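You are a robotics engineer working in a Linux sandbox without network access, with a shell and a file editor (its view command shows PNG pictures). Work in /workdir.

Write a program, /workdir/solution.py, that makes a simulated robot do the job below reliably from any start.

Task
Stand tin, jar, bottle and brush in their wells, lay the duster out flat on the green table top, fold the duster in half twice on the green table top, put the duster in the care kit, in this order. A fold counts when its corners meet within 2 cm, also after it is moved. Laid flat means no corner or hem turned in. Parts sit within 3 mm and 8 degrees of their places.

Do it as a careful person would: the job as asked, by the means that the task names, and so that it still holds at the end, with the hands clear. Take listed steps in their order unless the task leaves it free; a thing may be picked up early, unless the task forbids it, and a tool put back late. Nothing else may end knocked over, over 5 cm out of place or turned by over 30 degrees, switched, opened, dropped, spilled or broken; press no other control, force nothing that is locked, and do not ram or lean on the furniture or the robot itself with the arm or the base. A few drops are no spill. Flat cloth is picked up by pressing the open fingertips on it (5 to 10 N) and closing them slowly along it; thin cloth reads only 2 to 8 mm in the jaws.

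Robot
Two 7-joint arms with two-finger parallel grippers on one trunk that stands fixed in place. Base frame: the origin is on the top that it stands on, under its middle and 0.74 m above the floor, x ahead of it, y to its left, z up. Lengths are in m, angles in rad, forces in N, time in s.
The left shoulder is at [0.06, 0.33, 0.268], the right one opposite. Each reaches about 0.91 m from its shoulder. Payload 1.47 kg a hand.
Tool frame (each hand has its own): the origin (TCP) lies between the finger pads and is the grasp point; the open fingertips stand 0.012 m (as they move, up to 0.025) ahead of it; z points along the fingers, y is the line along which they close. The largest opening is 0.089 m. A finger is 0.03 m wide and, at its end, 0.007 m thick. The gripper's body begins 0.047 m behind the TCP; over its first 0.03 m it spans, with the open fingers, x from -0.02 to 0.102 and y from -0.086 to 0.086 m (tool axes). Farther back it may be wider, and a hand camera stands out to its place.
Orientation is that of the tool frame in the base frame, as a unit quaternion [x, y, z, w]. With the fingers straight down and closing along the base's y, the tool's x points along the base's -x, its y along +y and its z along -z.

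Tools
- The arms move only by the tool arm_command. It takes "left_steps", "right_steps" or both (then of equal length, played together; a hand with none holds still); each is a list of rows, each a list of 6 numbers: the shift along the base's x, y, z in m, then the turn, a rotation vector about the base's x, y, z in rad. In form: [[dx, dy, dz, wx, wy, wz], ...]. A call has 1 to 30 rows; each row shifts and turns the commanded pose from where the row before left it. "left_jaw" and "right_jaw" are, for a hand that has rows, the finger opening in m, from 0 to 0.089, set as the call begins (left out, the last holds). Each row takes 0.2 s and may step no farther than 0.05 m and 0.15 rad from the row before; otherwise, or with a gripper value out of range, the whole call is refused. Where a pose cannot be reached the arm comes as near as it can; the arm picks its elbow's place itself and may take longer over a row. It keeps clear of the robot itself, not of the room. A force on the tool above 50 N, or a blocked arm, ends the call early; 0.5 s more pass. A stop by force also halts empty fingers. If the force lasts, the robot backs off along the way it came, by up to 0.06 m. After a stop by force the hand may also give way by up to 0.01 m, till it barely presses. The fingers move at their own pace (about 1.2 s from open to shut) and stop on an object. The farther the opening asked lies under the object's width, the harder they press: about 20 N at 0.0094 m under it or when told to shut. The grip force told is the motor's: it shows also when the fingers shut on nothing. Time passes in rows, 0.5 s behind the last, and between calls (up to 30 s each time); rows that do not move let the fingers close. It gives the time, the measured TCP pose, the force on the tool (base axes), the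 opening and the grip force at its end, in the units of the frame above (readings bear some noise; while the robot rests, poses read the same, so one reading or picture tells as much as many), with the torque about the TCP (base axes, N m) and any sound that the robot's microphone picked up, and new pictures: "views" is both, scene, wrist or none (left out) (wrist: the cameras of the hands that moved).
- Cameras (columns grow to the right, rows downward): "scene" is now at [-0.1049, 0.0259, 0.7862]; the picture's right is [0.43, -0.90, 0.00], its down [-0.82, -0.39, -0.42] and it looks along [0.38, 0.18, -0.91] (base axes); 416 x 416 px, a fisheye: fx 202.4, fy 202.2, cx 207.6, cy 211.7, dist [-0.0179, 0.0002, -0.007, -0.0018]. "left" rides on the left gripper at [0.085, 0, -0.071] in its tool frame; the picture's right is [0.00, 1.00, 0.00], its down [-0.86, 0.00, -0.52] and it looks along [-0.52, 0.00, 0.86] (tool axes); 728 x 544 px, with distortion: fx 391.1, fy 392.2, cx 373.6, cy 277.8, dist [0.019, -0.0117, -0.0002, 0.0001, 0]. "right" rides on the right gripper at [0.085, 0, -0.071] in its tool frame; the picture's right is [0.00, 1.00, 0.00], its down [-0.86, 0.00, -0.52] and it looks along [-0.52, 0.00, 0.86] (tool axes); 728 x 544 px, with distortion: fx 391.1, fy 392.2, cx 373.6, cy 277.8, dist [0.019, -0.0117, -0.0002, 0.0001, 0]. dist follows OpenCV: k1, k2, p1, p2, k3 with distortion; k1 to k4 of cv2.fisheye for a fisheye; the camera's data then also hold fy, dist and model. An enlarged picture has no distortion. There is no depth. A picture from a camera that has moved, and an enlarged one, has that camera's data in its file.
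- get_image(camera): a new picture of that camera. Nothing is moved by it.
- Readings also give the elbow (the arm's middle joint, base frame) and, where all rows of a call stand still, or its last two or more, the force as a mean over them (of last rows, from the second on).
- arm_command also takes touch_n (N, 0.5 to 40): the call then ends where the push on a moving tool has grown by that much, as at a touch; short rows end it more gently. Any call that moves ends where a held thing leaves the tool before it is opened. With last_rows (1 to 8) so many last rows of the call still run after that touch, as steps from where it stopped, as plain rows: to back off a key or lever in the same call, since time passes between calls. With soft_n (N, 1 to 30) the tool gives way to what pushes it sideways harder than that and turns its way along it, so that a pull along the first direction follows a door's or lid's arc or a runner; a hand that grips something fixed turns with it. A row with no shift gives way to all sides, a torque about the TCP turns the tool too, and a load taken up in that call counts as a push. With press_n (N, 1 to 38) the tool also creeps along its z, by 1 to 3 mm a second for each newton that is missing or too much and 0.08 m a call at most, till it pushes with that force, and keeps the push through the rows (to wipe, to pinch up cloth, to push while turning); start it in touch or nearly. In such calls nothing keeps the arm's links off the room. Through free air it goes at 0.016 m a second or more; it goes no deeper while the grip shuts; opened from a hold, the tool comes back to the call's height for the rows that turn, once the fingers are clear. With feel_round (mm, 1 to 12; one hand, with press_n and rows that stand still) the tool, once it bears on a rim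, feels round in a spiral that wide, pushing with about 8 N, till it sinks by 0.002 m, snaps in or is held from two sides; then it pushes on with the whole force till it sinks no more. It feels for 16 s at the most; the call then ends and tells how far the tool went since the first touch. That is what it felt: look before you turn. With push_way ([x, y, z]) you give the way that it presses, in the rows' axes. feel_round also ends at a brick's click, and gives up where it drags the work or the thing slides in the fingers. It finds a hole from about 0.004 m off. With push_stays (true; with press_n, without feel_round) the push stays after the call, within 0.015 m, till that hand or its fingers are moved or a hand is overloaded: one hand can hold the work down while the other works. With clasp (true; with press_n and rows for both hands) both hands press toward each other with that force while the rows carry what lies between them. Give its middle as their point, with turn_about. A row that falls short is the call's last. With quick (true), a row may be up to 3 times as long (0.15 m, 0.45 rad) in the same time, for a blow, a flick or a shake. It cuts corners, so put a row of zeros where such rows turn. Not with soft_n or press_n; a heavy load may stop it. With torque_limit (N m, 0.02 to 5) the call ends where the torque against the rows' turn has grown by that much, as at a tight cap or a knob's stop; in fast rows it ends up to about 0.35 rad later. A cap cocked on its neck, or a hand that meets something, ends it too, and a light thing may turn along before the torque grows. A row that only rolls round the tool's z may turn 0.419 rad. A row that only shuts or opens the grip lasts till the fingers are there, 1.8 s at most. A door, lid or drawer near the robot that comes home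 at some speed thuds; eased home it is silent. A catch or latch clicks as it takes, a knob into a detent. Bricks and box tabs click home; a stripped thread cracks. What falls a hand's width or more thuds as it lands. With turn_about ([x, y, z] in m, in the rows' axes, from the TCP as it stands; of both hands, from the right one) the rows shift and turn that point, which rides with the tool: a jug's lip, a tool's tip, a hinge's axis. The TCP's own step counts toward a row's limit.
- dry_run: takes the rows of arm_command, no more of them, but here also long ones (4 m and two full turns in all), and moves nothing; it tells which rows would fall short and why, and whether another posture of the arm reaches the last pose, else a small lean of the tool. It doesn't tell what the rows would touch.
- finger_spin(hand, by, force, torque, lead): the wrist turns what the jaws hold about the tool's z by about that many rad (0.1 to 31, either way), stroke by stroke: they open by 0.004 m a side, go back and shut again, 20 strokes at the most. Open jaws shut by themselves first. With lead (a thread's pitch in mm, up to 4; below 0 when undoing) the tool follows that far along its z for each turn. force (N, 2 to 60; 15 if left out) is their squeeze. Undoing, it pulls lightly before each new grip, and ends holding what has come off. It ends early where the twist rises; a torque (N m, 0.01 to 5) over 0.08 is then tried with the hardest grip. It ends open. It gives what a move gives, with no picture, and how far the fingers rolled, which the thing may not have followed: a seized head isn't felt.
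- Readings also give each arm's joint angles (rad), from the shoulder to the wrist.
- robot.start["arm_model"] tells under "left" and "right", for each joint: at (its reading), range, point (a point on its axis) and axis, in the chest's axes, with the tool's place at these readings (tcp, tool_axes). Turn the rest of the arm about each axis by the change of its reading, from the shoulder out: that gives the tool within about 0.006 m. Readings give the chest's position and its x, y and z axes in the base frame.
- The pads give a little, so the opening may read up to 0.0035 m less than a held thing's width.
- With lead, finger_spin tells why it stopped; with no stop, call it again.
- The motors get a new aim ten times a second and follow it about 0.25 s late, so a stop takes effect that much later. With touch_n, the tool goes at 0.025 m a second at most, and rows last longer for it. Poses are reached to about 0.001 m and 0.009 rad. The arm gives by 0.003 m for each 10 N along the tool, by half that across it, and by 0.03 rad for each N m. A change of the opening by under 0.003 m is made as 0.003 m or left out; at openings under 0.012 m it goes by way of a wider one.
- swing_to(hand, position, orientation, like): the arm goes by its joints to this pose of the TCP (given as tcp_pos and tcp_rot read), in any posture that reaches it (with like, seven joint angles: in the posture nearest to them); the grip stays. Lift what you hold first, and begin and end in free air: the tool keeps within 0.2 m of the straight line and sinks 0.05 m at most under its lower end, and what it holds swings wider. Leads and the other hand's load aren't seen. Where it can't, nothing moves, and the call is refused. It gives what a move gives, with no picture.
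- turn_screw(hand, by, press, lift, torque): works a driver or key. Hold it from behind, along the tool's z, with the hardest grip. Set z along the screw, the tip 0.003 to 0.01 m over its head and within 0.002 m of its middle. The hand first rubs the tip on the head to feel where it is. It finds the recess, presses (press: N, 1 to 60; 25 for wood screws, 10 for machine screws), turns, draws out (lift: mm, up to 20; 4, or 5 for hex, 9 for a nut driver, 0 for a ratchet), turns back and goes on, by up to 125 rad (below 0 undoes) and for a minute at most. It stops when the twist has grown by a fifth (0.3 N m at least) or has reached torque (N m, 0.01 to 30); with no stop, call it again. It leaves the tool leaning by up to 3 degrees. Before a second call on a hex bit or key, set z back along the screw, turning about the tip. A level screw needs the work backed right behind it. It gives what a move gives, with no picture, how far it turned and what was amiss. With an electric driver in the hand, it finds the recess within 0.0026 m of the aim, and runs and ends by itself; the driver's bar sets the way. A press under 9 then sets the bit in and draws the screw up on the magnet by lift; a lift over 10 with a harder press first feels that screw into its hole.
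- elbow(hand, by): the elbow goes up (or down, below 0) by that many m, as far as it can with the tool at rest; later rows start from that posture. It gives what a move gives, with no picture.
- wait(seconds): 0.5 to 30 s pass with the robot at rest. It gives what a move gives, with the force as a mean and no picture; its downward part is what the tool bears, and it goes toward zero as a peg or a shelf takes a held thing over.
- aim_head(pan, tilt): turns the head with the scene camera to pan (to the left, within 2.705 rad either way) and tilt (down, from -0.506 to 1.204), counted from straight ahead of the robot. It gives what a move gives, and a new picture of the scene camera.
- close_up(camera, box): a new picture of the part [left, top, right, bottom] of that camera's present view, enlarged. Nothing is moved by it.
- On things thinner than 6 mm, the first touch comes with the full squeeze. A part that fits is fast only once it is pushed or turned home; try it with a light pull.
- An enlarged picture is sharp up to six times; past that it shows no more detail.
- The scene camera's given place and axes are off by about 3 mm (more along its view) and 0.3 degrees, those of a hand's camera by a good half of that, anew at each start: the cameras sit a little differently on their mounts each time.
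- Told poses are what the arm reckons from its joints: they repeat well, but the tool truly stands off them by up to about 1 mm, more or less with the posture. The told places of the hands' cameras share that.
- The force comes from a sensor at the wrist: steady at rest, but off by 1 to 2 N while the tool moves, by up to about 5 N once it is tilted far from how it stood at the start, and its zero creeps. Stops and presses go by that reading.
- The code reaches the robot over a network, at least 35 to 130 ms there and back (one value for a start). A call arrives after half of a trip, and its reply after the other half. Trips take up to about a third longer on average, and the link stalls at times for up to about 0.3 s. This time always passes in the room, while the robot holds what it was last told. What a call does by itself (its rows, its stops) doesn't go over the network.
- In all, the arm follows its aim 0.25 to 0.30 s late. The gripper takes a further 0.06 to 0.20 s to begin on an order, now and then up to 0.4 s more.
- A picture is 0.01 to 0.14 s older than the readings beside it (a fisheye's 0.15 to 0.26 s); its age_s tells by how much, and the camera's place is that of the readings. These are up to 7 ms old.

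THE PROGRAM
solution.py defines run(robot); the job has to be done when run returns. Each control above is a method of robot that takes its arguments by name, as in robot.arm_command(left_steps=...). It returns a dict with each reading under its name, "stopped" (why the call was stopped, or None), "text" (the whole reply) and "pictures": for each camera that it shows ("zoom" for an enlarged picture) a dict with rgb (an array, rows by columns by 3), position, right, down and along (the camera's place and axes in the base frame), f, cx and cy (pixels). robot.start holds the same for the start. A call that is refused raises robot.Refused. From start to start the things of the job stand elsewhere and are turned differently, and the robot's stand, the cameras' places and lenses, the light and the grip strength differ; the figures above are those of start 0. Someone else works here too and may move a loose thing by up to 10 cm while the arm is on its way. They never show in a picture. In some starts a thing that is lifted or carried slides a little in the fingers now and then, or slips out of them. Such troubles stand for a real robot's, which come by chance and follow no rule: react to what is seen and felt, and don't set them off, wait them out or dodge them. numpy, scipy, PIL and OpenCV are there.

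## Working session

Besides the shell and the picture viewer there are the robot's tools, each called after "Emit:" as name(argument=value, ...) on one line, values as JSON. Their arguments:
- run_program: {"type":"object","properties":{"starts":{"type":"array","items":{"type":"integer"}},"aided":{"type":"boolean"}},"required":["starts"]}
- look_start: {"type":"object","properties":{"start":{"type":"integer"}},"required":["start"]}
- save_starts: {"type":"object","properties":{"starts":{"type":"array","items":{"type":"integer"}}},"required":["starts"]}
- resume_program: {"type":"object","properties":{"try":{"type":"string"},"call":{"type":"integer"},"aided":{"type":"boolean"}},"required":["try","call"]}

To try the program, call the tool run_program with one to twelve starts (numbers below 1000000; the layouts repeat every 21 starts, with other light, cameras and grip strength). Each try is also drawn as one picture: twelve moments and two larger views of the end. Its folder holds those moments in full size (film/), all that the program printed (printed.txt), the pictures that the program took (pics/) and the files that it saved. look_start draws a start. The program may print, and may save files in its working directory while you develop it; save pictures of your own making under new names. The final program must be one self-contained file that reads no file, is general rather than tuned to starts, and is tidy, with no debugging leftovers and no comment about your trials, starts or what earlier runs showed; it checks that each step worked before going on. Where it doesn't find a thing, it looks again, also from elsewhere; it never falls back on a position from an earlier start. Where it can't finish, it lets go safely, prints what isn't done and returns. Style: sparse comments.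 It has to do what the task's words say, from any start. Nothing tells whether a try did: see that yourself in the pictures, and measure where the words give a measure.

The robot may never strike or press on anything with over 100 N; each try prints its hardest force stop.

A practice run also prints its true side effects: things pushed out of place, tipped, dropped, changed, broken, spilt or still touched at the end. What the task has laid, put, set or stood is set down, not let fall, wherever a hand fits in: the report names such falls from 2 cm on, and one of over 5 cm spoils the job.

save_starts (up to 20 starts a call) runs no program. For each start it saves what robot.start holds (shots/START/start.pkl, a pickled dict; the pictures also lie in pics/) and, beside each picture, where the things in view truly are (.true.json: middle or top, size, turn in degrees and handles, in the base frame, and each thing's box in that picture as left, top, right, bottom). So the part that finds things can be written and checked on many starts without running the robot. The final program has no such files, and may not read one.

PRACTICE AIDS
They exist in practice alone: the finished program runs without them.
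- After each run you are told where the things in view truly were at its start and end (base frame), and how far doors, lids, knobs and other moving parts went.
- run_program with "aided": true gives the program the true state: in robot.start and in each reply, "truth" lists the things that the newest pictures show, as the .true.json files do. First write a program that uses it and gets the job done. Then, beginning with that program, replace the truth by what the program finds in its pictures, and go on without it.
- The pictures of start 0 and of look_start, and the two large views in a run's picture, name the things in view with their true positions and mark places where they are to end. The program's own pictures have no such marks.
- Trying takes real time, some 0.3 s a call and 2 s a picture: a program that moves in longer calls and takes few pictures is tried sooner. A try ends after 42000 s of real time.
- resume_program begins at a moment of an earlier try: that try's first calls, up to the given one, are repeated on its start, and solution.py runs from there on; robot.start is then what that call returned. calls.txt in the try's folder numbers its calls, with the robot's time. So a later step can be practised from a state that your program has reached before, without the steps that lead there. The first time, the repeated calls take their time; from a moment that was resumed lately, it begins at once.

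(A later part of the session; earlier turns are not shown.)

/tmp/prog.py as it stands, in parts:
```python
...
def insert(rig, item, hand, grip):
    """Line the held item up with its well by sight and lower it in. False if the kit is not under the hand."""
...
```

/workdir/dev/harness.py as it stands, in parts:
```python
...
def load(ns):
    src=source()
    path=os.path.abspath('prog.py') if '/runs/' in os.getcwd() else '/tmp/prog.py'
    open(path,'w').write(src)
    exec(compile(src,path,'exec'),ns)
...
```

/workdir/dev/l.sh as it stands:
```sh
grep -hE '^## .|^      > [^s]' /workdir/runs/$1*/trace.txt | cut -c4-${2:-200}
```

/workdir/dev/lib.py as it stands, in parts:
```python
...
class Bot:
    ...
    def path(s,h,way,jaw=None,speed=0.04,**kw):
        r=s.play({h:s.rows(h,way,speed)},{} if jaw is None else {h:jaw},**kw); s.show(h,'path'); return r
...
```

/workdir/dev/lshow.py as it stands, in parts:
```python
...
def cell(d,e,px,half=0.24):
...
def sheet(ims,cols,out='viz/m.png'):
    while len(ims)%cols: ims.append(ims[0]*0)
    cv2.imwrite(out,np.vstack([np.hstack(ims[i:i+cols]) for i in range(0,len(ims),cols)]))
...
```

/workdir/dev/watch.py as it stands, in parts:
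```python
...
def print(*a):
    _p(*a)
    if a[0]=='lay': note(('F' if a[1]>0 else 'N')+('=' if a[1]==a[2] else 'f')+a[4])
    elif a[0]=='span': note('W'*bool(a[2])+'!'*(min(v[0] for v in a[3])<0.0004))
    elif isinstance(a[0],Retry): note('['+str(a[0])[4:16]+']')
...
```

```bash
cd /workdir && cat src/80_flatten.py src/85_fold.py src/90_run.py; diff solution.py dev/y3.py && echo same
```

```text
# ---------------------------------------------------------------- laying the duster flat

SIGN = {"left": 1, "right": -1}
SPAN, HANG = 0.214, 0.25


def lane(rig):
    """The middle of the free strip of table beside the kit."""
    edge = placed(KIT_HALF * np.array([[1, 1], [1, -1], [-1, 1], [-1, -1]]), rig.kit)[:, 1].max()
    return max(edge + SIDE / 2 + 0.025, 0.12)


class Grip:
    """A pinch in the midst of the cloth; the ridge that it raises runs along out."""

    force, low, clear, jaw = 9, 0.016, 0.36, 0.06

    def __init__(self, point, yaw):
        self.point, self.yaw, self.out = point, yaw, heading(yaw)

    def approach(self, rig, hand):
        return [level(rig, hand, at(self.point, z), self.yaw, opening)
                for z, opening in ((0.06, self.jaw), (self.low, self.jaw), (0.035, 0.0))]


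class Hold(Grip):
    """A pinch across a corner. Its ridge keeps the tip from drooping, so that it does not land tucked under."""

    force, low, clear, jaw = 8, 0.008, 0.2, 0.046

    def __init__(self, corner, flip):
        depth = np.interp(np.degrees(corner.angle), [50, 90, 140], [0.048, 0.041, 0.03])
        super().__init__(corner.point + depth * corner.inward, angle_of(-corner.inward) + flip * np.pi)
        self.out = -corner.inward


def holds_at(corner):
    return [Hold(corner, flip) for flip in (0, 1)]


class Lay:
    """The way of two hands that hang the cloth from a corner each and draw it onto the table, the same face up.
    Toward the robot it is drawn in over the table's far edge, which turns out what is tucked under."""

    def __init__(self, rig, corners):
        across = corners["left"].point - corners["right"].point
        self.rig, self.width = rig, norm(across)
        self.centre, self.turn = corners["right"].point + across / 2, wrap(np.pi / 2 - angle_of(across))
        self.way = np.sign(sum(corner.inward for corner in corners.values()) @ perp(across))
        self.hang, self.end = (HANG, rig.table[1] - 0.07) if self.way > 0 else (rig.table[1] - 0.06, rig.table[1] - 0.265)

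    def out(self, hand):
        return unit([self.way, SIGN[hand]])

    def pose(self, hand, hold, share, centre, z, span):
        change = self.turn + wrap(angle_of(self.out(hand)) - angle_of(hold.out) - self.turn)
        point = centre + SIGN[hand] * span / 2 * heading(np.pi / 2 - (1 - share) * self.turn)
        return (leaning if z > 0.05 else level)(self.rig, hand, at(point, z), hold.yaw + share * change)

    def lift(self, hand, hold):
        hang, span = np.array([self.hang, lane(self.rig)]), np.clip(self.width - 0.095, 0.1, 0.2)
        return [self.pose(hand, hold, share, self.centre + (hang - self.centre) * share ** 2, z, span)
                for share, z in ((0.1, 0.17), (0.55, 0.27), (1, 0.3))]

    def draw(self, hand, hold, span, wipe):
        edge = self.rig.table[1]
        path = ((edge + 0.015, 0.29), (edge + 0.015, 0.14), (edge - 0.1, 0.045)) if wipe else ((self.hang, 0.26),)
        return [self.pose(hand, hold, 1, np.array([x, lane(self.rig)]), z, span)
                for x, z in path + ((self.end + 0.012 * self.way, 0.03), (self.end, 0.008))]

    def errand(self, hand, hold):
        poses = hold.approach(self.rig, hand) + self.lift(hand, hold) + self.draw(hand, hold, SPAN, self.way < 0)
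        aside = at(0.024 * self.out(hand) + [0.02 * self.way, 0], 0.0)
        poses += [(poses[-1][0] + aside + z * UP, poses[-1][1]) for z in (0.0, 0.08)]
        return Errand(self.rig, hand, poses, hold.jaw, True)


def lays(rig, pair):
    """The ways to lay the cloth from this pair of corners, the best first."""
    choices = [dict(zip(HANDS, pair[::order])) for order in (1, -1)]
    for lay, corners in sorted(((Lay(rig, corners), corners) for corners in choices), key=lambda c: abs(c[0].turn) + 0.6 * c[0].way):
        if abs(lay.turn) < 2.3:
            options = [[(hold, lay.errand(hand, hold)) for hold in holds_at(corners[hand])] for hand in HANDS]
            for (left, first), (right, second) in itertools.product(*options):
                yield lay, dict(zip(HANDS, (left, right))), [first, second]


def spread(rig, pair):
    """Hang the cloth from two corners and draw it onto the table. False if the hands cannot get at them."""
    for lay, holds, errands in lays(rig, pair):
        if get_ready(rig, errands):
            break
    else:
        return False
    print('lay', lay.way, lay.way, round(lay.turn, 2), f'{np.degrees(lay.turn):.0f}')
    take_up(rig, errands, Hold.force)
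    convey(rig, *stops_of(errands)[3:7])
    span = tighten(rig, norm(holds["left"].point - holds["right"].point) - 0.025, SPAN)
    wipe = lay.way < 0 and all(holding(rig, hand) for hand in HANDS) and any(firm(rig, hand) for hand in HANDS)
    print('span', round(span, 3), wipe, [(rig.opening(h), rig.state[h + '_finger_force']) for h in HANDS])
    convey(rig, *(dict(zip(HANDS, poses)) for poses in zip(*(lay.draw(hand, holds[hand], span, wipe) for hand in HANDS))))
    unpinch(rig, {hand: lay.out(hand) for hand in HANDS}, Hold.jaw + 0.002, 6, np.array([0.02 * lay.way, 0.0]))
    return True


def draw_out(rig, holds, ways):
    """Hang the cloth from one of these holds and draw it onto the table. False if no hand can get at any."""
    far, near = rig.table[1] - 0.07, rig.table[1] - 0.33
    for way, hand, hold in itertools.product(ways, HANDS[::-1], holds):
        start, end = (near - 0.03, far) if way > 0 else (far, near)
        yaw = hold.yaw + wrap(angle_of([way, 0]) - angle_of(hold.out))
        poses = hold.approach(rig, hand) + [leaning(rig, hand, at(hold.point, hold.clear), hold.yaw)]
        poses += [leaning(rig, hand, np.array([start, lane(rig), z]), yaw) for z in (0.42, 0.35)]
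        poses += [level(rig, hand, np.array([end + t * way, lane(rig), z]), yaw)
                  for t, z in ((0.012, 0.03), (0, 0.008), (0.03, 0.008), (0.03, 0.09))]
        errands = [Errand(rig, hand, poses, hold.jaw)]
        if get_ready(rig, errands):
            take_up(rig, errands, hold.force)
            convey(rig, *stops_of(errands)[3:-2])
            unpinch(rig, {hand: np.array([way, 0.0])}, hold.jaw, 6)
            rig.cloth = np.array([[(far + near) / 2, lane(rig)]])
            return True
    return False


def fetch(rig, outline):
    """Take the cloth wherever the fingers fit, and draw it onto the free part of the table."""
    points = outline.points[outline.depth[outline.mask] > 0.015]
    points = points[points[:, 0] < rig.table[1] - 0.05]
    picks = points[rig.chance.permutation(len(points))[:24]]
    return any(draw_out(rig, [Grip(point, rig.kit[2] + k * np.pi / 2) for k in range(4)], (1, -1)) for point in picks)


def promise(outline, a, b, held):
    """How likely two corners of the outline are neighbouring corners of the cloth, or lead to them."""
    distance, middle = norm(a.point - b.point), (a.point + b.point) / 2
    fit = np.interp(distance, [0.13, 0.22, SIDE - 0.02, SIDE + 0.012, SIDE + 0.04], [0.0, 0.5, 1.0, 1.0, 0.0])
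    again = sum(any(norm(corner.point - point) < 0.07 for point in held) for corner in (a, b))
    if outline.area > 0.9 * SIDE ** 2:
        worth = (1.0, 0.95, 0.85)[again] * np.interp(unit(middle - outline.centre) @ heading(0.8), [0.0, 0.5], [1.0, 0.4])
    else:
        worth = (1.0, 0.9, 0.2)[again]
    return a.quality * b.quality * worth * fit * np.interp(outline.waviness(a, b), [0.008, 0.03], [1.0, 0.7])


def lies_flat(outline, patience):
    if outline.area < 0.98 * SIDE ** 2:
        return False
    widths, play = outline.widths(), 0.0007 * patience
    return widths.min() > max(np.percentile(widths, 80) - 0.007, SIDE - 0.002) - play and outline.shortfalls().max() < 0.005 + play


def lay_anew(rig, outline, held, one_handed):
    """Hang the cloth from its best corners and lay it down; gives the points where it was let go."""
    if box(KIT_HALF)(local(outline.points, rig.kit)).mean() > 0.3 and fetch(rig, outline):
        return []
    share = outline.area / SIDE ** 2
    pairs = [(promise(outline, *pair, held) * rig.chance.uniform(0.85, 1.0), pair)
             for pair in itertools.combinations(outline.corners, 2)]
    pairs = [pair for score, pair in sorted(pairs, key=lambda entry: -entry[0]) if score > 0]
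    if not one_handed and any(spread(rig, pair) for pair in pairs[:5]):
        return [tips(rig, hand)[:2] for hand in HANDS]
    corners = sorted(outline.corners, key=lambda corner: -corner.quality ** 2 * norm(corner.point - outline.centre)
                     * rig.chance.uniform(0.8, 1.0))
    if not any(draw_out(rig, holds_at(corner), (1, -1) if corner.inward[0] < 0 else (-1, 1)) for corner in corners):
        fetch(rig, outline)
    return []


def flatten(rig, anew=False):
    """Gives the outline of the duster, laid flat; with anew it is laid afresh, however it lies."""
    best, stalls, held, near_misses = 0.0, 0, [], 0
    for _ in range(30):
        try:
            outline = overlook(rig)
            share = outline.area / SIDE ** 2
            if not anew and lies_flat(outline, min(near_misses, 4)):
                return outline
            anew, near_misses = False, near_misses + (share > 0.97)
            best, stalls = (share, 0) if share > best + 0.05 else (best, stalls + 1)
            held = lay_anew(rig, outline, held, share < 0.28 or stalls > 3 and share < 0.6)
            best *= bool(held)
        except Retry as trouble:
            print(trouble)
            release(rig)
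    raise GiveUp("the duster is not laid flat")


# ---------------------------------------------------------------- folding and packing

# Ways of the fingertips that lay hanging cloth down, as (distance before the end, height).
LANDING = ((0.2, 0.16), (0.2, 0.142), (0.12, 0.115), (0.01, 0.011), (0, 0.009))
SHORT_LANDING = ((0.18, 0.145), (0.18, 0.125), (0.1, 0.098), (0.01, 0.013), (0, 0.011))
OVER_RIM = ((0.14, 0.2), (0.14, 0.085), (0.085, 0.07), (-0.015, 0.035), (0, 0.016))


class Sling:
    """Two hands that pinch the cloth up at the ends of a line and carry it, hanging from that line."""

    def __init__(self, rig, left, right, top, jaw):
        self.rig, self.top, self.jaw = rig, top, jaw
        self.centre, self.span, self.yaw = (left + right) / 2, norm(left - right) - 0.036, angle_of(left - right)

    def pitches(self, centre, yaw):
        """Leans that suit the reach there and keep the wrists apart."""
        outs = [SIGN[hand] * heading(yaw) for hand in HANDS]
        pitches = np.array([pitch_for(self.rig, hand, at(centre + self.span / 2 * out, 0.0), angle_of(out))
                            for hand, out in zip(HANDS, outs)])
        return pitches - max(0.0, pitches.sum() + 5 * (0.15 - self.span)) / 2

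    def errands(self, pitches, stops):
        """Over the cloth, down to it, and on through these stops (centre, yaw, height) as one rigid pair."""
        def pose(sign, pitch, centre, yaw, z, opening=0.0):
            out = sign * heading(yaw)
            return tip_pose(at(centre + (self.span / 2 - 0.001 * (not opening)) * out, z), down(angle_of(out), pitch), opening)

        stops = [(self.centre, self.yaw, *level) for level in ((0.06, self.jaw), (self.top, self.jaw), (0.04,))] + stops
        return [Errand(self.rig, hand, [pose(SIGN[hand], pitch, *stop) for stop in stops], self.jaw, True)
                for hand, pitch in zip(HANDS, pitches)]

    def plan(self, end, way, landing, clear=0.16):
        """Errands that draw the cloth down along a way to an end, or None if the arms cannot play them."""
        yaw, start = angle_of(perp(way) * np.sign(way[0])), end - landing[0][0] * way
        turn = wrap(yaw - self.yaw)
        stops = [(self.centre + t * (start - self.centre), self.yaw + t * turn, clear)
                 for t in np.linspace(0, 1, 2 + int(abs(turn) / 0.2))]
        stops += [(end - t * way, yaw, z) for t, z in landing + ((-0.025, 0.03),)]
        first, last = self.pitches(self.centre, self.yaw), self.pitches(end, yaw)
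        leans = [first + t * (last - first) for t in (0.0, 0.5, 1.0)[:1 + 2 * (norm(last - first) > 0.05)]]
        options = (self.errands(pitches, stops) for pitches in leans + [first + t * np.array([1, -1]) for t in (0.12, 0.24, -0.12)])
        return next((errands for errands in options if rehearse(self.rig, errands)), None)


def slings(rig, ends, top, jaw):
    ends = sorted(ends, key=lambda point: -point[1])
    return [Sling(rig, *ends[::order], top, jaw) for order in (1, -1) if order > 0 or abs(unit(ends[0] - ends[1])[1]) < 0.6]


def midlines(outline):
    """The two lines that halve the outline, each by its ends."""
    quad = outline.frame()
    middles = (quad + np.roll(quad, -1, 0)) / 2
    return [outline.chord(middles[k], middles[k + 2]) for k in (0, 1)]


def beside_kit(rig, x, way, half, least):
    """Where to end a landing along a way, for cloth of this half width to come to lie around x, clear of the kit."""
    swept = np.array([t * way + s * perp(way) for t in np.linspace(-0.22, 0.03, 9) for s in np.linspace(-half, half, 9)])
    ends = (np.array([x, y]) + 0.06 * way for y in np.arange(least, 0.6, 0.005))
    return next(end for end in ends if not box(KIT_HALF + 0.015)(local(end + swept, rig.kit)).any())


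def tip_over(rig, way, reach):
    """Open the fingers and tip the ridge that they held over, the way they went."""
    sweep = ((0, 0), (0, 0), (0.25, 0.002), (0.5, 0.005), (0.75, 0.01), (1, 0.02), (1, 0.05), (1, 0.1))
    rig.glide({hand: [(rig.aims[hand][0] + at(t * reach * way, z), rig.aims[hand][1]) for t, z in sweep] for hand in HANDS},
              {hand: 0.035 for hand in HANDS})


def hang_and_lay(rig, errands, outline, way, force, reach):
    """False if the hands cannot get at the cloth."""
    if not errands or not get_ready(rig, errands):
        return False
    check_unmoved(rig, HANDS[:1], outline)
    take_up(rig, errands, force, tries=2)
    if play(rig, *stops_of(errands)[3:-1], step=0.02)["stopped"]:
        raise Retry("the duster slipped from the fingers")
    rig.cloth = np.mean([tips(rig, hand)[:2] for hand in HANDS], 0)[None] - 0.055 * way
    tip_over(rig, way, reach)
    return True


def second_folds(rig, ends):
    for sling, sense in itertools.product(slings(rig, ends, 0.011, 0.075), rig.chance.permutation([1, -1])):
        way = np.array([sense, 0.0])
        yield sling.plan(beside_kit(rig, 0.42, way, SIDE / 4, 0.06), way, SHORT_LANDING, 0.145), way


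def fold_once(rig, outline):
    """Lift the flat cloth by the ends of its middle line and lay it down aslant, where both hands reach across it."""
    lines = sorted(midlines(outline), key=lambda ends: abs(ends[0, 0] - ends[1, 0]))
    for ends, slant, sense, back in itertools.product(lines, (-0.75, -0.55, -0.9, -0.35, 0.9), (-1, 1), (0.175, 0.23)):
        way = sense * heading(slant)
        end = beside_kit(rig, rig.table[1] - back, way, SIDE / 2, 0.1)
        if any(errands for errands, _ in second_folds(rig, [end + 0.015 * way, end - 0.13 * way])) and any(
                hang_and_lay(rig, sling.plan(end, way, LANDING), outline, way, 5, 0.025) for sling in slings(rig, ends, 0.008, 0.04)):
            return way
    raise Retry("the hands cannot get at the duster's middle line")


def fold_again(rig, outline):
    """The same across the strip; gives the way to the new spine."""
    for errands, way in second_folds(rig, min(midlines(outline), key=lambda ends: norm(ends[0] - ends[1]))):
        if hang_and_lay(rig, errands, outline, way, 7, 0.0):
            return way
    raise Retry("the hands cannot get at the middle of the strip")


def packings(rig, point, ahead, jaw):
    """Errands that lift the folded cloth by a ridge behind its spine and draw it in over the tray's rim."""
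    tray, found = placed(TRAY, rig.kit), []
    for hand, quarter, flip in itertools.product(HANDS, (1, 2, 3), (1, -1)):
        way, yaw = heading(rig.kit[2] + quarter * np.pi / 2), angle_of(ahead) + flip * np.pi / 2
        turn, end = wrap(angle_of(way) - angle_of(ahead)), tray + (0.06 - jaw) * way
        for turn in [turn] + [turn - 2 * np.pi * np.sign(turn)] * (abs(turn) > 2):
            leans = [pitch_for(rig, hand, at(spot, 0.0), angle) for spot, angle in ((point, yaw), (end, yaw + turn))]
            for pitch in {round(0.5 * sum(leans), 1), 0.0}:
                stops = [(point, 0, *level) for level in ((0.06, jaw), (0.014, jaw), (0.04,))]
                stops += [(point + t * (end - OVER_RIM[0][0] * way - point), t, OVER_RIM[0][1]) for t in np.linspace(0, 1, 4)]
                stops += [(end - t * way, 1, z) for t, z in OVER_RIM[1:]]
                stops += [(end + jaw / 2 * way, 1, z, jaw) for z in (0.014, 0.115)]
                poses = [tip_pose(at(spot, z), down(yaw + t * turn, pitch), *opening) for spot, t, z, *opening in stops]
                found.append((abs(pitch) + 0.1 * abs(turn) + rig.chance.uniform(0, 0.1), Errand(rig, hand, poses, jaw), way))
    return [entry[1:] for entry in sorted(found, key=lambda entry: entry[0])]


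def pack(rig, outline, spine, jaw=0.075):
    back, front = sorted(max(midlines(outline), key=lambda ends: abs(unit(ends[1] - ends[0]) @ spine)), key=lambda end: end @ spine)
    ahead = unit(front - back)
    for errand, way in packings(rig, front - (0.024 + jaw / 2) * ahead, ahead, jaw):
        if get_ready(rig, [errand]):
            check_unmoved(rig, [errand.hand], outline)
            take_up(rig, [errand], 9, tries=2)
            if play(rig, *stops_of([errand])[3:-2], step=0.02)["stopped"]:
                raise Retry("the duster slipped from the fingers")
            unpinch(rig, {errand.hand: way}, jaw, 8)
            rig.cloth = placed(TRAY, rig.kit)[None]
            return
    raise Retry("no hand can take the duster to the kit")


def is_folded(outline, size, play):
    """Whether the outline is a full rectangle of this size; layers that miss each other make it larger."""
    excess = outline.size() - size
    return -0.014 < excess.min() and excess.max() < play and outline.area > 0.88 * np.prod(size)


def persist(rig, step, size, play, *arguments):
    """Do a step on the folded duster, and once more if it fails and leaves the fold as it was."""
    for last in (False, True):
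        outline = measure(rig, 0.25 + size[1] / 2)
        if not is_folded(outline, size, play):
            raise Retry("the duster's corners do not meet")
        try:
            return step(rig, outline, *arguments)
        except Retry as trouble:
            if last:
                raise
            print(trouble)
            release(rig)


def put_away(rig):
    """Lay the duster flat, fold it twice and pack it; after a poor fold, begin again."""
    for attempt in range(12):
        try:
            outline = flatten(rig, anew=attempt > 0)
            side, play = np.median(outline.widths()), 0.012 + 0.0005 * attempt
            strip, packet = np.array([side / 2, side]), np.full(2, side / 2)
            fold_once(rig, outline)
            spine = persist(rig, fold_again, strip, play)
            persist(rig, pack, packet, play, spine)
            outline = measure(rig, 0.32)
            if is_folded(outline, packet, play + 0.002) and box(TRAY_HALF + 0.002, TRAY)(local(outline.rim, rig.kit)).all():
                return
            print("the duster does not lie folded in the tray")
        except Retry as trouble:
            print(trouble)
            release(rig)
    raise GiveUp("the duster does not lie folded in the kit")


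def run(robot):
    rig = Lookout(robot)
    rig.find_table()
    for item in ITEMS:
        stand(rig, item)
    rig.berth = 0.008
    put_away(rig)
same
```

Emit:
resume_program(try="095_start130", call=311, aided=true)

```text
start 130: the program ran to its end; ended at 662 s after 56 calls; force stops 0; side effects: none; picture: runs/102_start130/film.png
truly, at the start (base frame, m): care kit middle [0.46, -0.238, 0.015], turned 89.0 degrees; horsehair brush middle [0.238, -0.107, 0.018], turned 162.0 degrees; balm tin middle [0.263, -0.349, 0.014], turned -115.0 degrees; wax jar middle [0.166, -0.18, 0.021], turned 34.0 degrees; lotion bottle middle [0.327, 0.007, 0.042], turned 154.0 degrees; duster middle [0.32, 0.21, 0.016], its own corners [[0.358, 0.094, 0.001], [0.325, 0.194, 0.001], [0.223, 0.299, 0.001], [0.392, 0.233, 0.001]], 25% lying open; green table top top [0.25, 0.012, 0.0], turned 0.0 degrees; care kit top [0.461, -0.188, 0.005], turned 89.0 degrees
truly, at the end (base frame, m): care kit middle [0.46, -0.238, 0.015], turned 89.0 degrees; horsehair brush middle [0.458, -0.337, 0.03], turned 179.0 degrees; balm tin middle [0.521, -0.325, 0.026], turned -111.0 degrees; wax jar middle [0.395, -0.314, 0.033], turned -22.0 degrees; lotion bottle middle [0.392, -0.36, 0.054], turned 9.0 degrees; duster middle [0.383, 0.162, 0.004], its own corners [[0.463, 0.019, 0.007], [0.389, 0.288, 0.002], [0.43, 0.317, 0.004], [0.455, 0.023, 0.001]], 47% lying open; green table top top [0.25, 0.012, 0.0], turned 0.0 degrees; care kit top [0.461, -0.188, 0.005], turned 89.0 degrees
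```

```bash
cd /workdir && sh dev/l.sh 102 300; python dev/zs.py 4 330 102; cat dev/zs.py dev/lshow.py; ls runs/102_start130 runs/102_start130/pics | head -60
```

```text
look n=2 area 0.982 sides [279 281 283 285] 0.96 (array([ 2.,  3., -1.,  4.]), array([281., 286.]), array([285., 291.]))
look n=4 area 0.983 sides [281 280 282 285] 0.96 (array([0., 3., 1., 4.]), array([283., 286.]), array([286., 291.]))
flips (1, 1) held [np.int64(1), np.int64(0)] free [np.int64(2), np.int64(3)]
pinched n= 15 [0.0015, 0.0019]
hang [524,119,295] [[553,-15,303],[537,242,257],[520,269,77],[499,3,49]]
flip [350,120,110] [[379,-15,118],[344,250,71],[424,291,2],[481,13,1]]
d [-72,32] width [-57,278]
back [407,152,40] [[436,17,49],[392,275,9],[437,306,3],[450,22,1]]
down [423,152,12] [[452,17,20],[390,271,5],[438,306,3],[450,22,1]]
left [432,151,84] [[463,19,7],[389,288,2],[430,317,4],[455,23,1]]
held-free [[-41,-29,-2],[8,-4,6]]
look n=54 area 0.467 sides [120 284 134 295] 0.47 
look n=56 area 0.471 sides [116 297 131 295] 0.47 
strip n= 56 pairs [11, 50] all 300 top 0.028 box [137. 302.]
"""zs.py cols px run: logged looks, then the zooms"""
import sys,glob; sys.path.insert(0,'/workdir/dev')
from lshow import *
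px=int(sys.argv[2]); ims=[]
for r in sys.argv[3:]:
  for d in glob.glob('/workdir/runs/'+r+'*'):
    L=[(e['n'],cell(d,e,px)) for e in pickle.load(open(d+'/log.pkl','rb'))] if os.path.exists(d+'/log.pkl') else []
    L+=[(int(f.split('/')[-1][:3]),cv2.resize(cv2.imread(f),(px,px),interpolation=cv2.INTER_AREA)) for f in glob.glob(d+'/rec/*zoom.png')]
    ims+=[im for n,im in sorted(L,key=lambda e:e[0])]
sheet(ims,int(sys.argv[1]))
"""lshow.py cols px run[:from:to]...: the logged looks as plan views"""
import sys,glob,os,pickle; sys.path.insert(0,'/workdir/dev')
from cshow import *
def cell(d,e,px,half=0.24):
    f=d+'/'+e['pic']; p,st,tag=harness.rec(f); v=View(p); rim=e['rim']
    c=(rim.min(0)+rim.max(0))/2; half=max(0.12,(rim.max(0)-rim.min(0)).max()/2+0.045); s=px/(2*half)
    G=plan_grid(c,half,0.5/s)[::-1,::-1]; im=v.pixels(p['rgb'][...,::-1].copy(),v.project(at(G,0.003))); im=cv2.resize(im,(px,px),interpolation=cv2.INTER_AREA)
    im=np.clip((im*v.gain[::-1]-40)*1.25,0,255).astype(np.uint8)
    uv=lambda q:(int(px/2-(q[1]-c[1])*s),int(px/2-(q[0]-c[0])*s))
    t=e['truth']
    if t:
        for i,q in enumerate(t['own_corners']): cv2.circle(im,uv(q),3,(255,255,0),1,cv2.LINE_AA); cv2.putText(im,str(i),(uv(q)[0]+3,uv(q)[1]+10),0,0.3,(255,255,0),1,cv2.LINE_AA)
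    for pt,inw,q in e['corners']:
        if q>0.3: cv2.putText(im,f'{min(q*10,9):.0f}',tuple(np.add(uv(pt-0.016*inw),(-3,3)).tolist()),0,0.33,(255,255,255),1,cv2.LINE_AA)
    for h,q in e['marks']: cv2.drawMarker(im,uv(q),(255,0,0) if h=='left' else (0,0,160),cv2.MARKER_CROSS,7,2)
    cv2.putText(im,f"{d.split('start')[-1]}#{e['n']} {e['area']/SIDE**2:.2f}/{t['lies_open'] if t else ''}",(2,10),0,0.35,(255,255,255),1,cv2.LINE_AA)
    cv2.putText(im,e['note'],(0,px-3),0,0.33,(255,255,255),1,cv2.LINE_AA)
    return im
def sheet(ims,cols,out='viz/m.png'):
    while len(ims)%cols: ims.append(ims[0]*0)
    cv2.imwrite(out,np.vstack([np.hstack(ims[i:i+cols]) for i in range(0,len(ims),cols)]))
if __name__=='__main__':
    ims=[]
    for a in sys.argv[3:]:
        name,*r=a.split(':'); sl=slice(*[int(x) if x else None for x in r]) if r else slice(None)
        for d in sorted(glob.glob('/workdir/runs/'+name+'*' if 'start' not in name else '/workdir/runs/'+name),key=lambda d:int(d.split('start')[-1])):
            if os.path.exists(d+'/log.pkl'): ims+=[cell(d,e,int(sys.argv[2])) for e in pickle.load(open(d+'/log.pkl','rb'))[sl]]
    sheet(ims,int(sys.argv[1]))
runs/102_start130:
calls.txt
film
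film.png
log.pkl
pics
printed.txt
prog.py
rec
solution.py
trace.txt

runs/102_start130/pics:
356_left.json
356_left.png
358_left.json
358_left.png
360_left.json
360_left.png
379_scene.json
379_scene.png
380_zoom.json
380_zoom.png
382_scene.json
382_scene.png
383_zoom.json
383_zoom.png
384_left.json
384_left.png
385_right.json
385_right.png
387_scene.json
387_scene.png
388_zoom.json
388_zoom.png
389_left.json
389_left.png
390_right.json
390_right.png
392_scene.json
392_scene.png
400_scene.json
400_scene.png
409_left.json
409_left.png
411_left.json
411_left.png
413_left.json
413_left.png
```

View /workdir/viz/m.png

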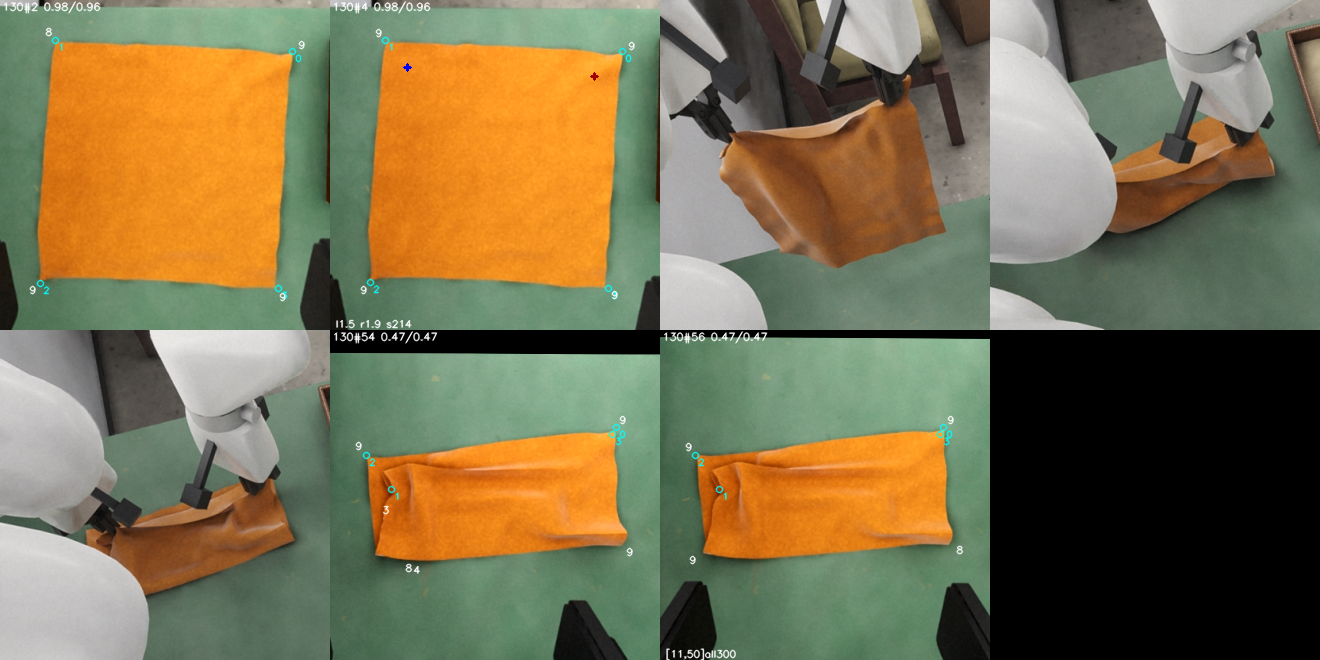

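```bash
cd /workdir && ls dev | tr '\n' ' '; echo; ls runs | sed 's/_start/:/' | awk -F: '{a[$1]=a[$1]" "$2} END{for(k in a) print k":"a[k]}' | sort | tr '\n' ';'
```

```text
__pycache__ body.py bundle.py colours.py cshow.py ctx.sh edgecol.py exp.py fake.py feas.py find1.py fit1.py flatfit.py fold.py full.py geo.py harness.py kin.py kitmeas.py l.sh lay.py lib.py lshow.py mirror.py mont.py notes.sh old_flatten.txt old_fold.txt old_hands.txt oshow.py pin.py seat1.py smoke.py stats.py sub.py sum.py tr.sh watch.py x1.py x2.py x3.py x4.py x5.py x6.py y1.py y2.py y3.py zs.py 
003: 0;004: 0;005: 0;006: 0;007: 0;008: 1 10 13 14 17 19 20 29 3 4 7 9;009: 0;010: 0;011: 0 1 17;012: 1 17 19 2 20 7;013: 10 14 19 3 7 9;014: 0 13 2 4 7 8;015: 2;016: 2;017: 2;018: 2;019: 2;020: 2;021: 2;022: 2;023: 2;024: 2;025: 2;026: 2;027: 2;028: 2;029: 2;030: 2;031: 2;032: 2;033: 2;034: 2;035: 2;036: 2;037: 2;038: 2;039: 2;040: 2;041: 2;042: 2;043: 2;044: 0 1 2 3;045: 1;046: 0 2 3 4;047: 3 4 5;048: 3 4 5;049: 19 4 5 6;050: 4;051: 4;052: 4;053: 2;054: 2;055: 4;056: 4;057: 4;058: 4;059: 4;060: 0 1 19 3 5 8;061: 0 19 2 3 5 8;062: 4;063: 5;064: 5;065: 4;066: 4;067: 4;068: 5;069: 4;070: 5;071: 4;072: 3;073: 4;074: 5;075: 5;076: 5;077: 5;078: 5;079: 5;080: 5;081: 5;082: 5;083: 5;084: 5;085: 5;086: 5;087: 5;088: 5;089: 5;090: 106 108 110 112 113 114 115 116 117 118 122 124;091: 4;092: 4;093: 4;094: 4;095: 126 128 129 130 131 133 134 135 137 138 143 145;096: 134;097: 134;098: 134;099: 134;100: 134;101: 129;102: 130;
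```

```bash
cd /workdir && for d in $(ls -d runs/0[0-8]*_start* | awk -F_ '!s[$1]++'); do echo "== $d: $(grep -h '^def ' $d/solution.py 2>/dev/null | sed 's/def //; s/(.*//' | tr '\n' ' ' | cut -c1-90) | $(grep -h -i 'pairs' $d/printed.txt | cut -c1-70 | tail -2 | tr '\n' '|')"; done | cut -c1-230
```

```text
== runs/003_start0: down run  | 
== runs/004_start0: run  | 
== runs/005_start0: run  | 
== runs/006_start0: run  | 
== runs/007_start0: run  | 
== runs/008_start1: run  | 
== runs/009_start0: run  | 
== runs/010_start0: run  | 
== runs/011_start0: run  | 
== runs/012_start1: run  | 
== runs/013_start10: run  | 
== runs/014_start0: run  | 
== runs/015_start2: run  | 
== runs/016_start2: run  | 
== runs/017_start2: run  | 
== runs/018_start2: zoom run  | 
== runs/019_start2: run  | 
== runs/020_start2: run  | 
== runs/021_start2: run  | 
== runs/022_start2: run  | 
== runs/023_start2: run  | 
== runs/024_start2: run  | 
== runs/025_start2: run  | 
== runs/026_start2: run  | 
== runs/027_start2: run  | 
== runs/028_start2: run  | 
== runs/029_start2: run  | 
== runs/030_start2: run  | 
== runs/031_start2: run  | 
== runs/032_start2: run  | 
== runs/033_start2: run  | 
== runs/034_start2: run  | 
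== runs/035_start2: run  | 
== runs/036_start2: run  | 
== runs/037_start2: run  | 
== runs/038_start2: run  | 
== runs/039_start2: run  | 
== runs/040_start2: run  | 
== runs/041_start2: run  | 
== runs/042_start2: relay run  | 
== runs/043_start2: relay run  | 
== runs/044_start0: run  | 
== runs/045_start1: run  | 
== runs/046_start0: run  | 
== runs/047_start3: run  | 
== runs/048_start3: run  | 
== runs/049_start19: run  | 
== runs/050_start4: run  | 
== runs/051_start4: run  | 
== runs/052_start4: grip_point shake run  | 
== runs/053_start2: run  | 
== runs/054_start2: run  | 
== runs/055_start4: run  | 
== runs/056_start4: run  | 
== runs/057_start4: run  | 
== runs/058_start4: run  | 
== runs/059_start4: run  | 
== runs/060_start0: run  |     pairs = [(promise(outline, *pair, held * (share < 0.75)) * rig.cha|
== runs/061_start0: run  | 
== runs/062_start4: run  | 
== runs/063_start5: run  | 
== runs/064_start5: classic run  | 
== runs/065_start4: classic run  | 
== runs/066_start4: classic run  | 
== runs/067_start4: run  | 
== runs/068_start5: run  | 
== runs/069_start4: run  | 
== runs/070_start5: run  | 
== runs/071_start4: run  | 
== runs/072_start3: run  | 
== runs/073_start4: run  | 
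== runs/074_start5: run  | 
== runs/075_start5: run  | 
== runs/076_start5: run  | 
== runs/077_start5: run  | 
== runs/078_start5: run  | 
== runs/079_start5: run  | 
== runs/080_start5: run  | 
== runs/081_start5: run  | 
== runs/082_start5: run  | 
== runs/083_start5: run  | 
== runs/084_start5: run  | 
== runs/085_start5: run  | 
== runs/086_start5: run  | 
== runs/087_start5: run  | 
== runs/088_start5: run  | 
== runs/089_start5: run  | 
```

```bash
cd /workdir && cat runs/064_start5/solution.py | cut -c1-260; cat runs/064_start5/printed.txt | cut -c1-200; echo ------; cat runs/066_start4/solution.py | cut -c1-260;  cat runs/066_start4/printed.txt | cut -c1-200; for r in 020 021 022 023 024 025 026 027 028 029 030 031 032 033 034 035 036 037 038 039 040 041; do echo "== $r $(tail -2 runs/${r}_start2/printed.txt | cut -c1-110 | tr '\n' '|')"; done
```

```text
import sys; sys.path.insert(0,'/workdir/dev')
import harness,traceback; harness.load(globals()); exec(open('/workdir/dev/watch.py').read())
def classic(g,o,way):
    quad=o.quad(); order=np.argsort(quad[:,0]*way); E=[]; outs={}
    src=sorted(quad[order[:2]],key=lambda p:-p[1]); dst=sorted(quad[order[2:]],key=lambda p:-p[1])
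    for h,a,b,a2,b2 in zip(HANDS,src,dst,src[::-1],dst[::-1]):
        along=unit(b-a); side=unit(a2-a); ins=0.024
        inner=a+ins*(along+side); goal=b+ins*(-along+unit(b2-b)); jaw=ins+0.004; point=inner-jaw/2*along
        yaw=angle_of(-SIGN[h]*way*-perp(along)); d=goal-inner
        P=[leaning(g,h,at(point,z),yaw,op,True) for z,op in((0.06,jaw),(0.007,jaw),(0.02,0))]
        P+=[leaning(g,h,at(inner+t*d,z),yaw,0,True) for t,z in((0.15,0.055),(0.4,0.095),(0.6,0.095),(0.85,0.045),(0.97,0.016),(1,0.011))]
        E.append(Errand(g,h,P,jaw,True)); outs[h]=along
    print('ready',get_ready(g,E)); take_up(g,E,6); S=stops_of(E)
    play(g,*S[3:6],step=0.02); zoom(g,at(o.centre,0.04),55)
    play(g,*S[6:],step=0.02); zoom(g,at(o.centre,0.0),55); print(corners(g.robot).tolist())
    let_lie(g,outs)
def run(robot):
    robot,g=resumed(robot); g.berth=0.008
    try:
        o=overlook(g); print(corners(robot).tolist()); classic(g,o,1)
        o=check(g,'F1'); print(corners(robot).tolist())
    except Exception: print('CRASH',traceback.format_exc()[-400:].replace('\n',' '))
------
import sys; sys.path.insert(0,'/workdir/dev')
import harness,traceback; harness.load(globals()); exec(open('/workdir/dev/watch.py').read())
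def classic(g,o,way):
    quad=o.quad(); order=np.argsort(quad[:,0]*way); E=[]; outs={}
    src=sorted(quad[order[:2]],key=lambda p:-p[1]); dst=sorted(quad[order[2:]],key=lambda p:-p[1])
    for h,a,b,a2,b2 in zip(HANDS,src,dst,src[::-1],dst[::-1]):
        along=unit(b-a); side=unit(a2-a); ins=0.024
        inner=a+ins*(along+side); goal=b+ins*(-along+unit(b2-b)); jaw=ins+0.004; point=inner-jaw/2*along
        yaw=angle_of(SIGN[h]*way*perp(along)); d=goal-inner
        P=[leaning(g,h,at(point,z),yaw,op,True) for z,op in((0.06,jaw),(0.007,jaw),(0.02,0))]
        P+=[leaning(g,h,at(inner+t*d,z),yaw,0,True) for t,z in((0.15,0.055),(0.4,0.095),(0.6,0.095),(0.85,0.045),(0.97,0.016),(1,0.011))]
        E.append(Errand(g,h,P,jaw,True)); outs[h]=along
    assert get_ready(g,E); take_up(g,E,6); S=stops_of(E)
    play(g,*S[3:6],step=0.02)
    play(g,*S[6:],step=0.02); zoom(g,at(o.centre,0.0),55); print(corners(g.robot).tolist())
    let_lie(g,outs)
def run(robot):
    robot,g=resumed(robot); g.berth=0.008
    try:
        o=overlook(g); print(corners(robot).tolist()); classic(g,o,-1)
        o=check(g,'F1'); print(corners(robot).tolist())
    except Exception: print('CRASH',traceback.format_exc()[-400:].replace('\n',' '))
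== 020 
== 021 
== 022 
== 023 
== 024 
== 025 
== 026 
== 027   File "<string>", line 94, in pinch2|RuntimeError: TRAVEL FAILS right|
== 028   File "<string>", line 14, in play|RuntimeError: PLAN FAILS|
== 029   File "<string>", line 14, in play|RuntimeError: PLAN FAILS|
== 030   File "<string>", line 114, in play|RuntimeError: PLAN FAILS row 5 left {'wall': -0.0006} q=[-0.25  0.36  0.44  2.1  -0.17  0.87  0.25] p=[0.517 0|
== 031     raise Retry("the arms cannot make that move")|<run_path>.Retry: the arms cannot make that move|
== 032     raise Retry("the arms cannot make that move")|<run_path>.Retry: the arms cannot make that move|
== 033 
== 034 
== 035 
== 036 
== 037 
== 038 
== 039 
== 040                                ^^^^^^^^^^^^^^^^^^^^^^^^^^^^^^^|RuntimeError: not ready|
== 041 
```

```bash
cd /workdir && python dev/zs.py 6 220 064 065 066; cat dev/notes.sh | head -5
```

```text
#!/bin/bash
# usage: notes.sh run-prefix [grep-v pattern]
for d in /workdir/runs/$1_start*; do echo -n "== ${d##*_}: "; grep -E '^##|REFUSED|out of reach|thud|passed its|block' $d/trace.txt | grep -vE "${2:- err }" | sed 's/^## //' | cut -c1-${3:-90} | tr '\n' ';' | cut -c1-${4:-900}; echo; done
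```

```bash
cd /workdir && for r in 064_start5 065_start4 066_start4; do grep -E '^##' runs/$r/trace.txt | cut -c1-200; done; python dev/zs.py 4 300 066
```

```text
## look n=2 area 1.035 sides [284 291 287 283] 0.98 [9. 2. 1. 7.]
## [[0.233, 0.341, 0.004], [0.204, 0.058, 0.001], [0.498, 0.034, 0.009], [0.518, 0.319, 0.001]]
## ready False
## CRASH scend     if rig.glide(paths, touch_n=6)["stopped"] and max(tips(rig, hand)[2] for hand in stop) > 0.024:        ~~~~~~~~~^^^^^^^^^^^^^^^^^^   File "/workdir/runs/064_start5/prog.py", line 40
## look n=2 area 1.025 sides [289 282 289 282] 0.98 [-0. 11.  1.  2.]
## [[0.246, -0.019, 0.004], [0.244, 0.266, 0.001], [0.531, 0.28, 0.001], [0.538, -0.005, 0.001]]
## ready False
## pinched n= 11 [0.0024, 0.0]
## pinched n= 18 [0.002]
## [[0.501, -0.005, 0.005], [0.507, 0.257, 0.013], [0.507, 0.302, 0.001], [0.505, 0.011, 0.0]]
## look n=28 area 0.464 sides [297 143 306  98] 0.45 
## F1 n= 28 pairs [20, 52] all 306 top 0.024 box [307. 147.]
## [[0.516, 0.001, 0.01], [0.52, 0.265, 0.003], [0.553, 0.305, 0.001], [0.512, 0.018, 0.001]]
## look n=2 area 1.025 sides [289 282 289 282] 0.98 [-0. 11.  1.  2.]
## [[0.246, -0.019, 0.004], [0.244, 0.266, 0.001], [0.531, 0.28, 0.001], [0.538, -0.005, 0.001]]
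## pinched n= 13 [0.0, 0.002]
## pinched n= 20 [0.0027]
## [[0.25, -0.004, 0.005], [0.282, 0.282, 0.001], [0.268, 0.258, 0.023], [0.283, -0.009, 0.006]]
## look n=30 area 0.476 sides [264 133 298 146] 0.47 
## F1 n= 30 pairs [43, 29] all 293 top 0.016 box [307. 147.]
## [[0.228, 0.0, 0.004], [0.282, 0.282, 0.001], [0.261, 0.263, 0.006], [0.27, -0.011, 0.003]]
```

View /workdir/viz/m.png

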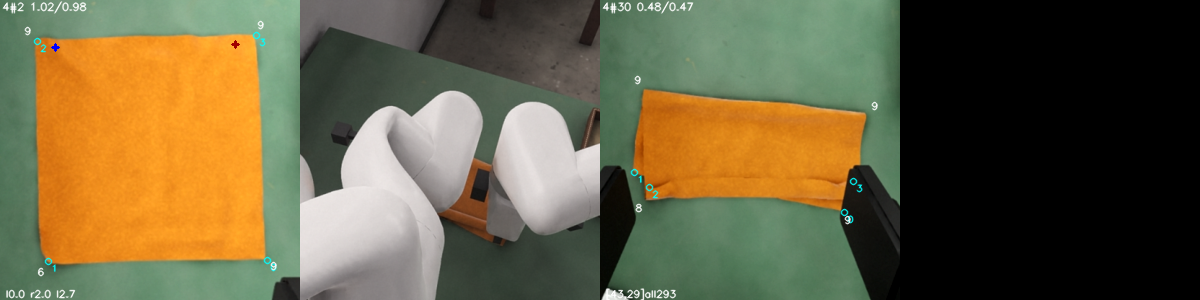

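```bash
cd /workdir && cat > /tmp/c1.py <<'E'
import sys,glob,pickle; sys.path.insert(0,'/workdir/dev')
from lshow import *
from scipy.spatial.distance import cdist
ims=[]
for d in sorted(glob.glob('/workdir/runs/09[05]_*')):
    L=pickle.load(open(d+'/log.pkl','rb')) if os.path.exists(d+'/log.pkl') else []
    for i,e in enumerate(L[1:],1):
        t=e['truth']; p=L[i-1]
        if not t: continue
        C=np.array(t['own_corners']); D=cdist(C,C)*1000; pr=min(([D[0,1],D[2,3]],[D[0,3],D[1,2]]),key=max)
        if p['area']>0.96*SIDE**2 and 0.4<e['area']/SIDE**2<0.62 and max(pr)<90 and 's2' not in p['note']:
            print(d[-12:],i,np.round(pr),(C[:,2]*1000).round(),p['note']); e['note']=str(np.round(pr).astype(int)); ims+=[cell(d,p,250),cell(d,e,250)]
sheet(ims[:36],6)
E
python /tmp/c1.py
```

```text
090_start106 8 [12. 29.] [11. 21.  1.  1.]  l2.0 r2.0
090_start108 4 [15. 23.] [14.  8.  1.  4.]  l2.1 r2.1
090_start108 20 [17. 10.] [ 1.  5. 11.  1.]  l2.1 r2.1
090_start113 31 [20. 20.] [ 7. 20.  6.  5.]  l2.1 r2.1
090_start113 51 [17.  3.] [1. 6. 1. 1.]  l2.1 r2.1
090_start117 7 [28. 22.] [ 3.  1.  4. 18.]  l2.0 r2.0
090_start122 16 [21. 21.] [ 1.  1.  5. 13.]  l2.0 r2.0
090_start124 21 [26. 14.] [ 9. 11.  9.  2.]  l1.6 r2.1
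090_start124 32 [20. 28.] [ 1. 12. 17.  1.]  l2.1 r2.1
090_start124 46 [ 6. 35.] [ 1. 21.  1.  1.]  l2.1 r2.1
```

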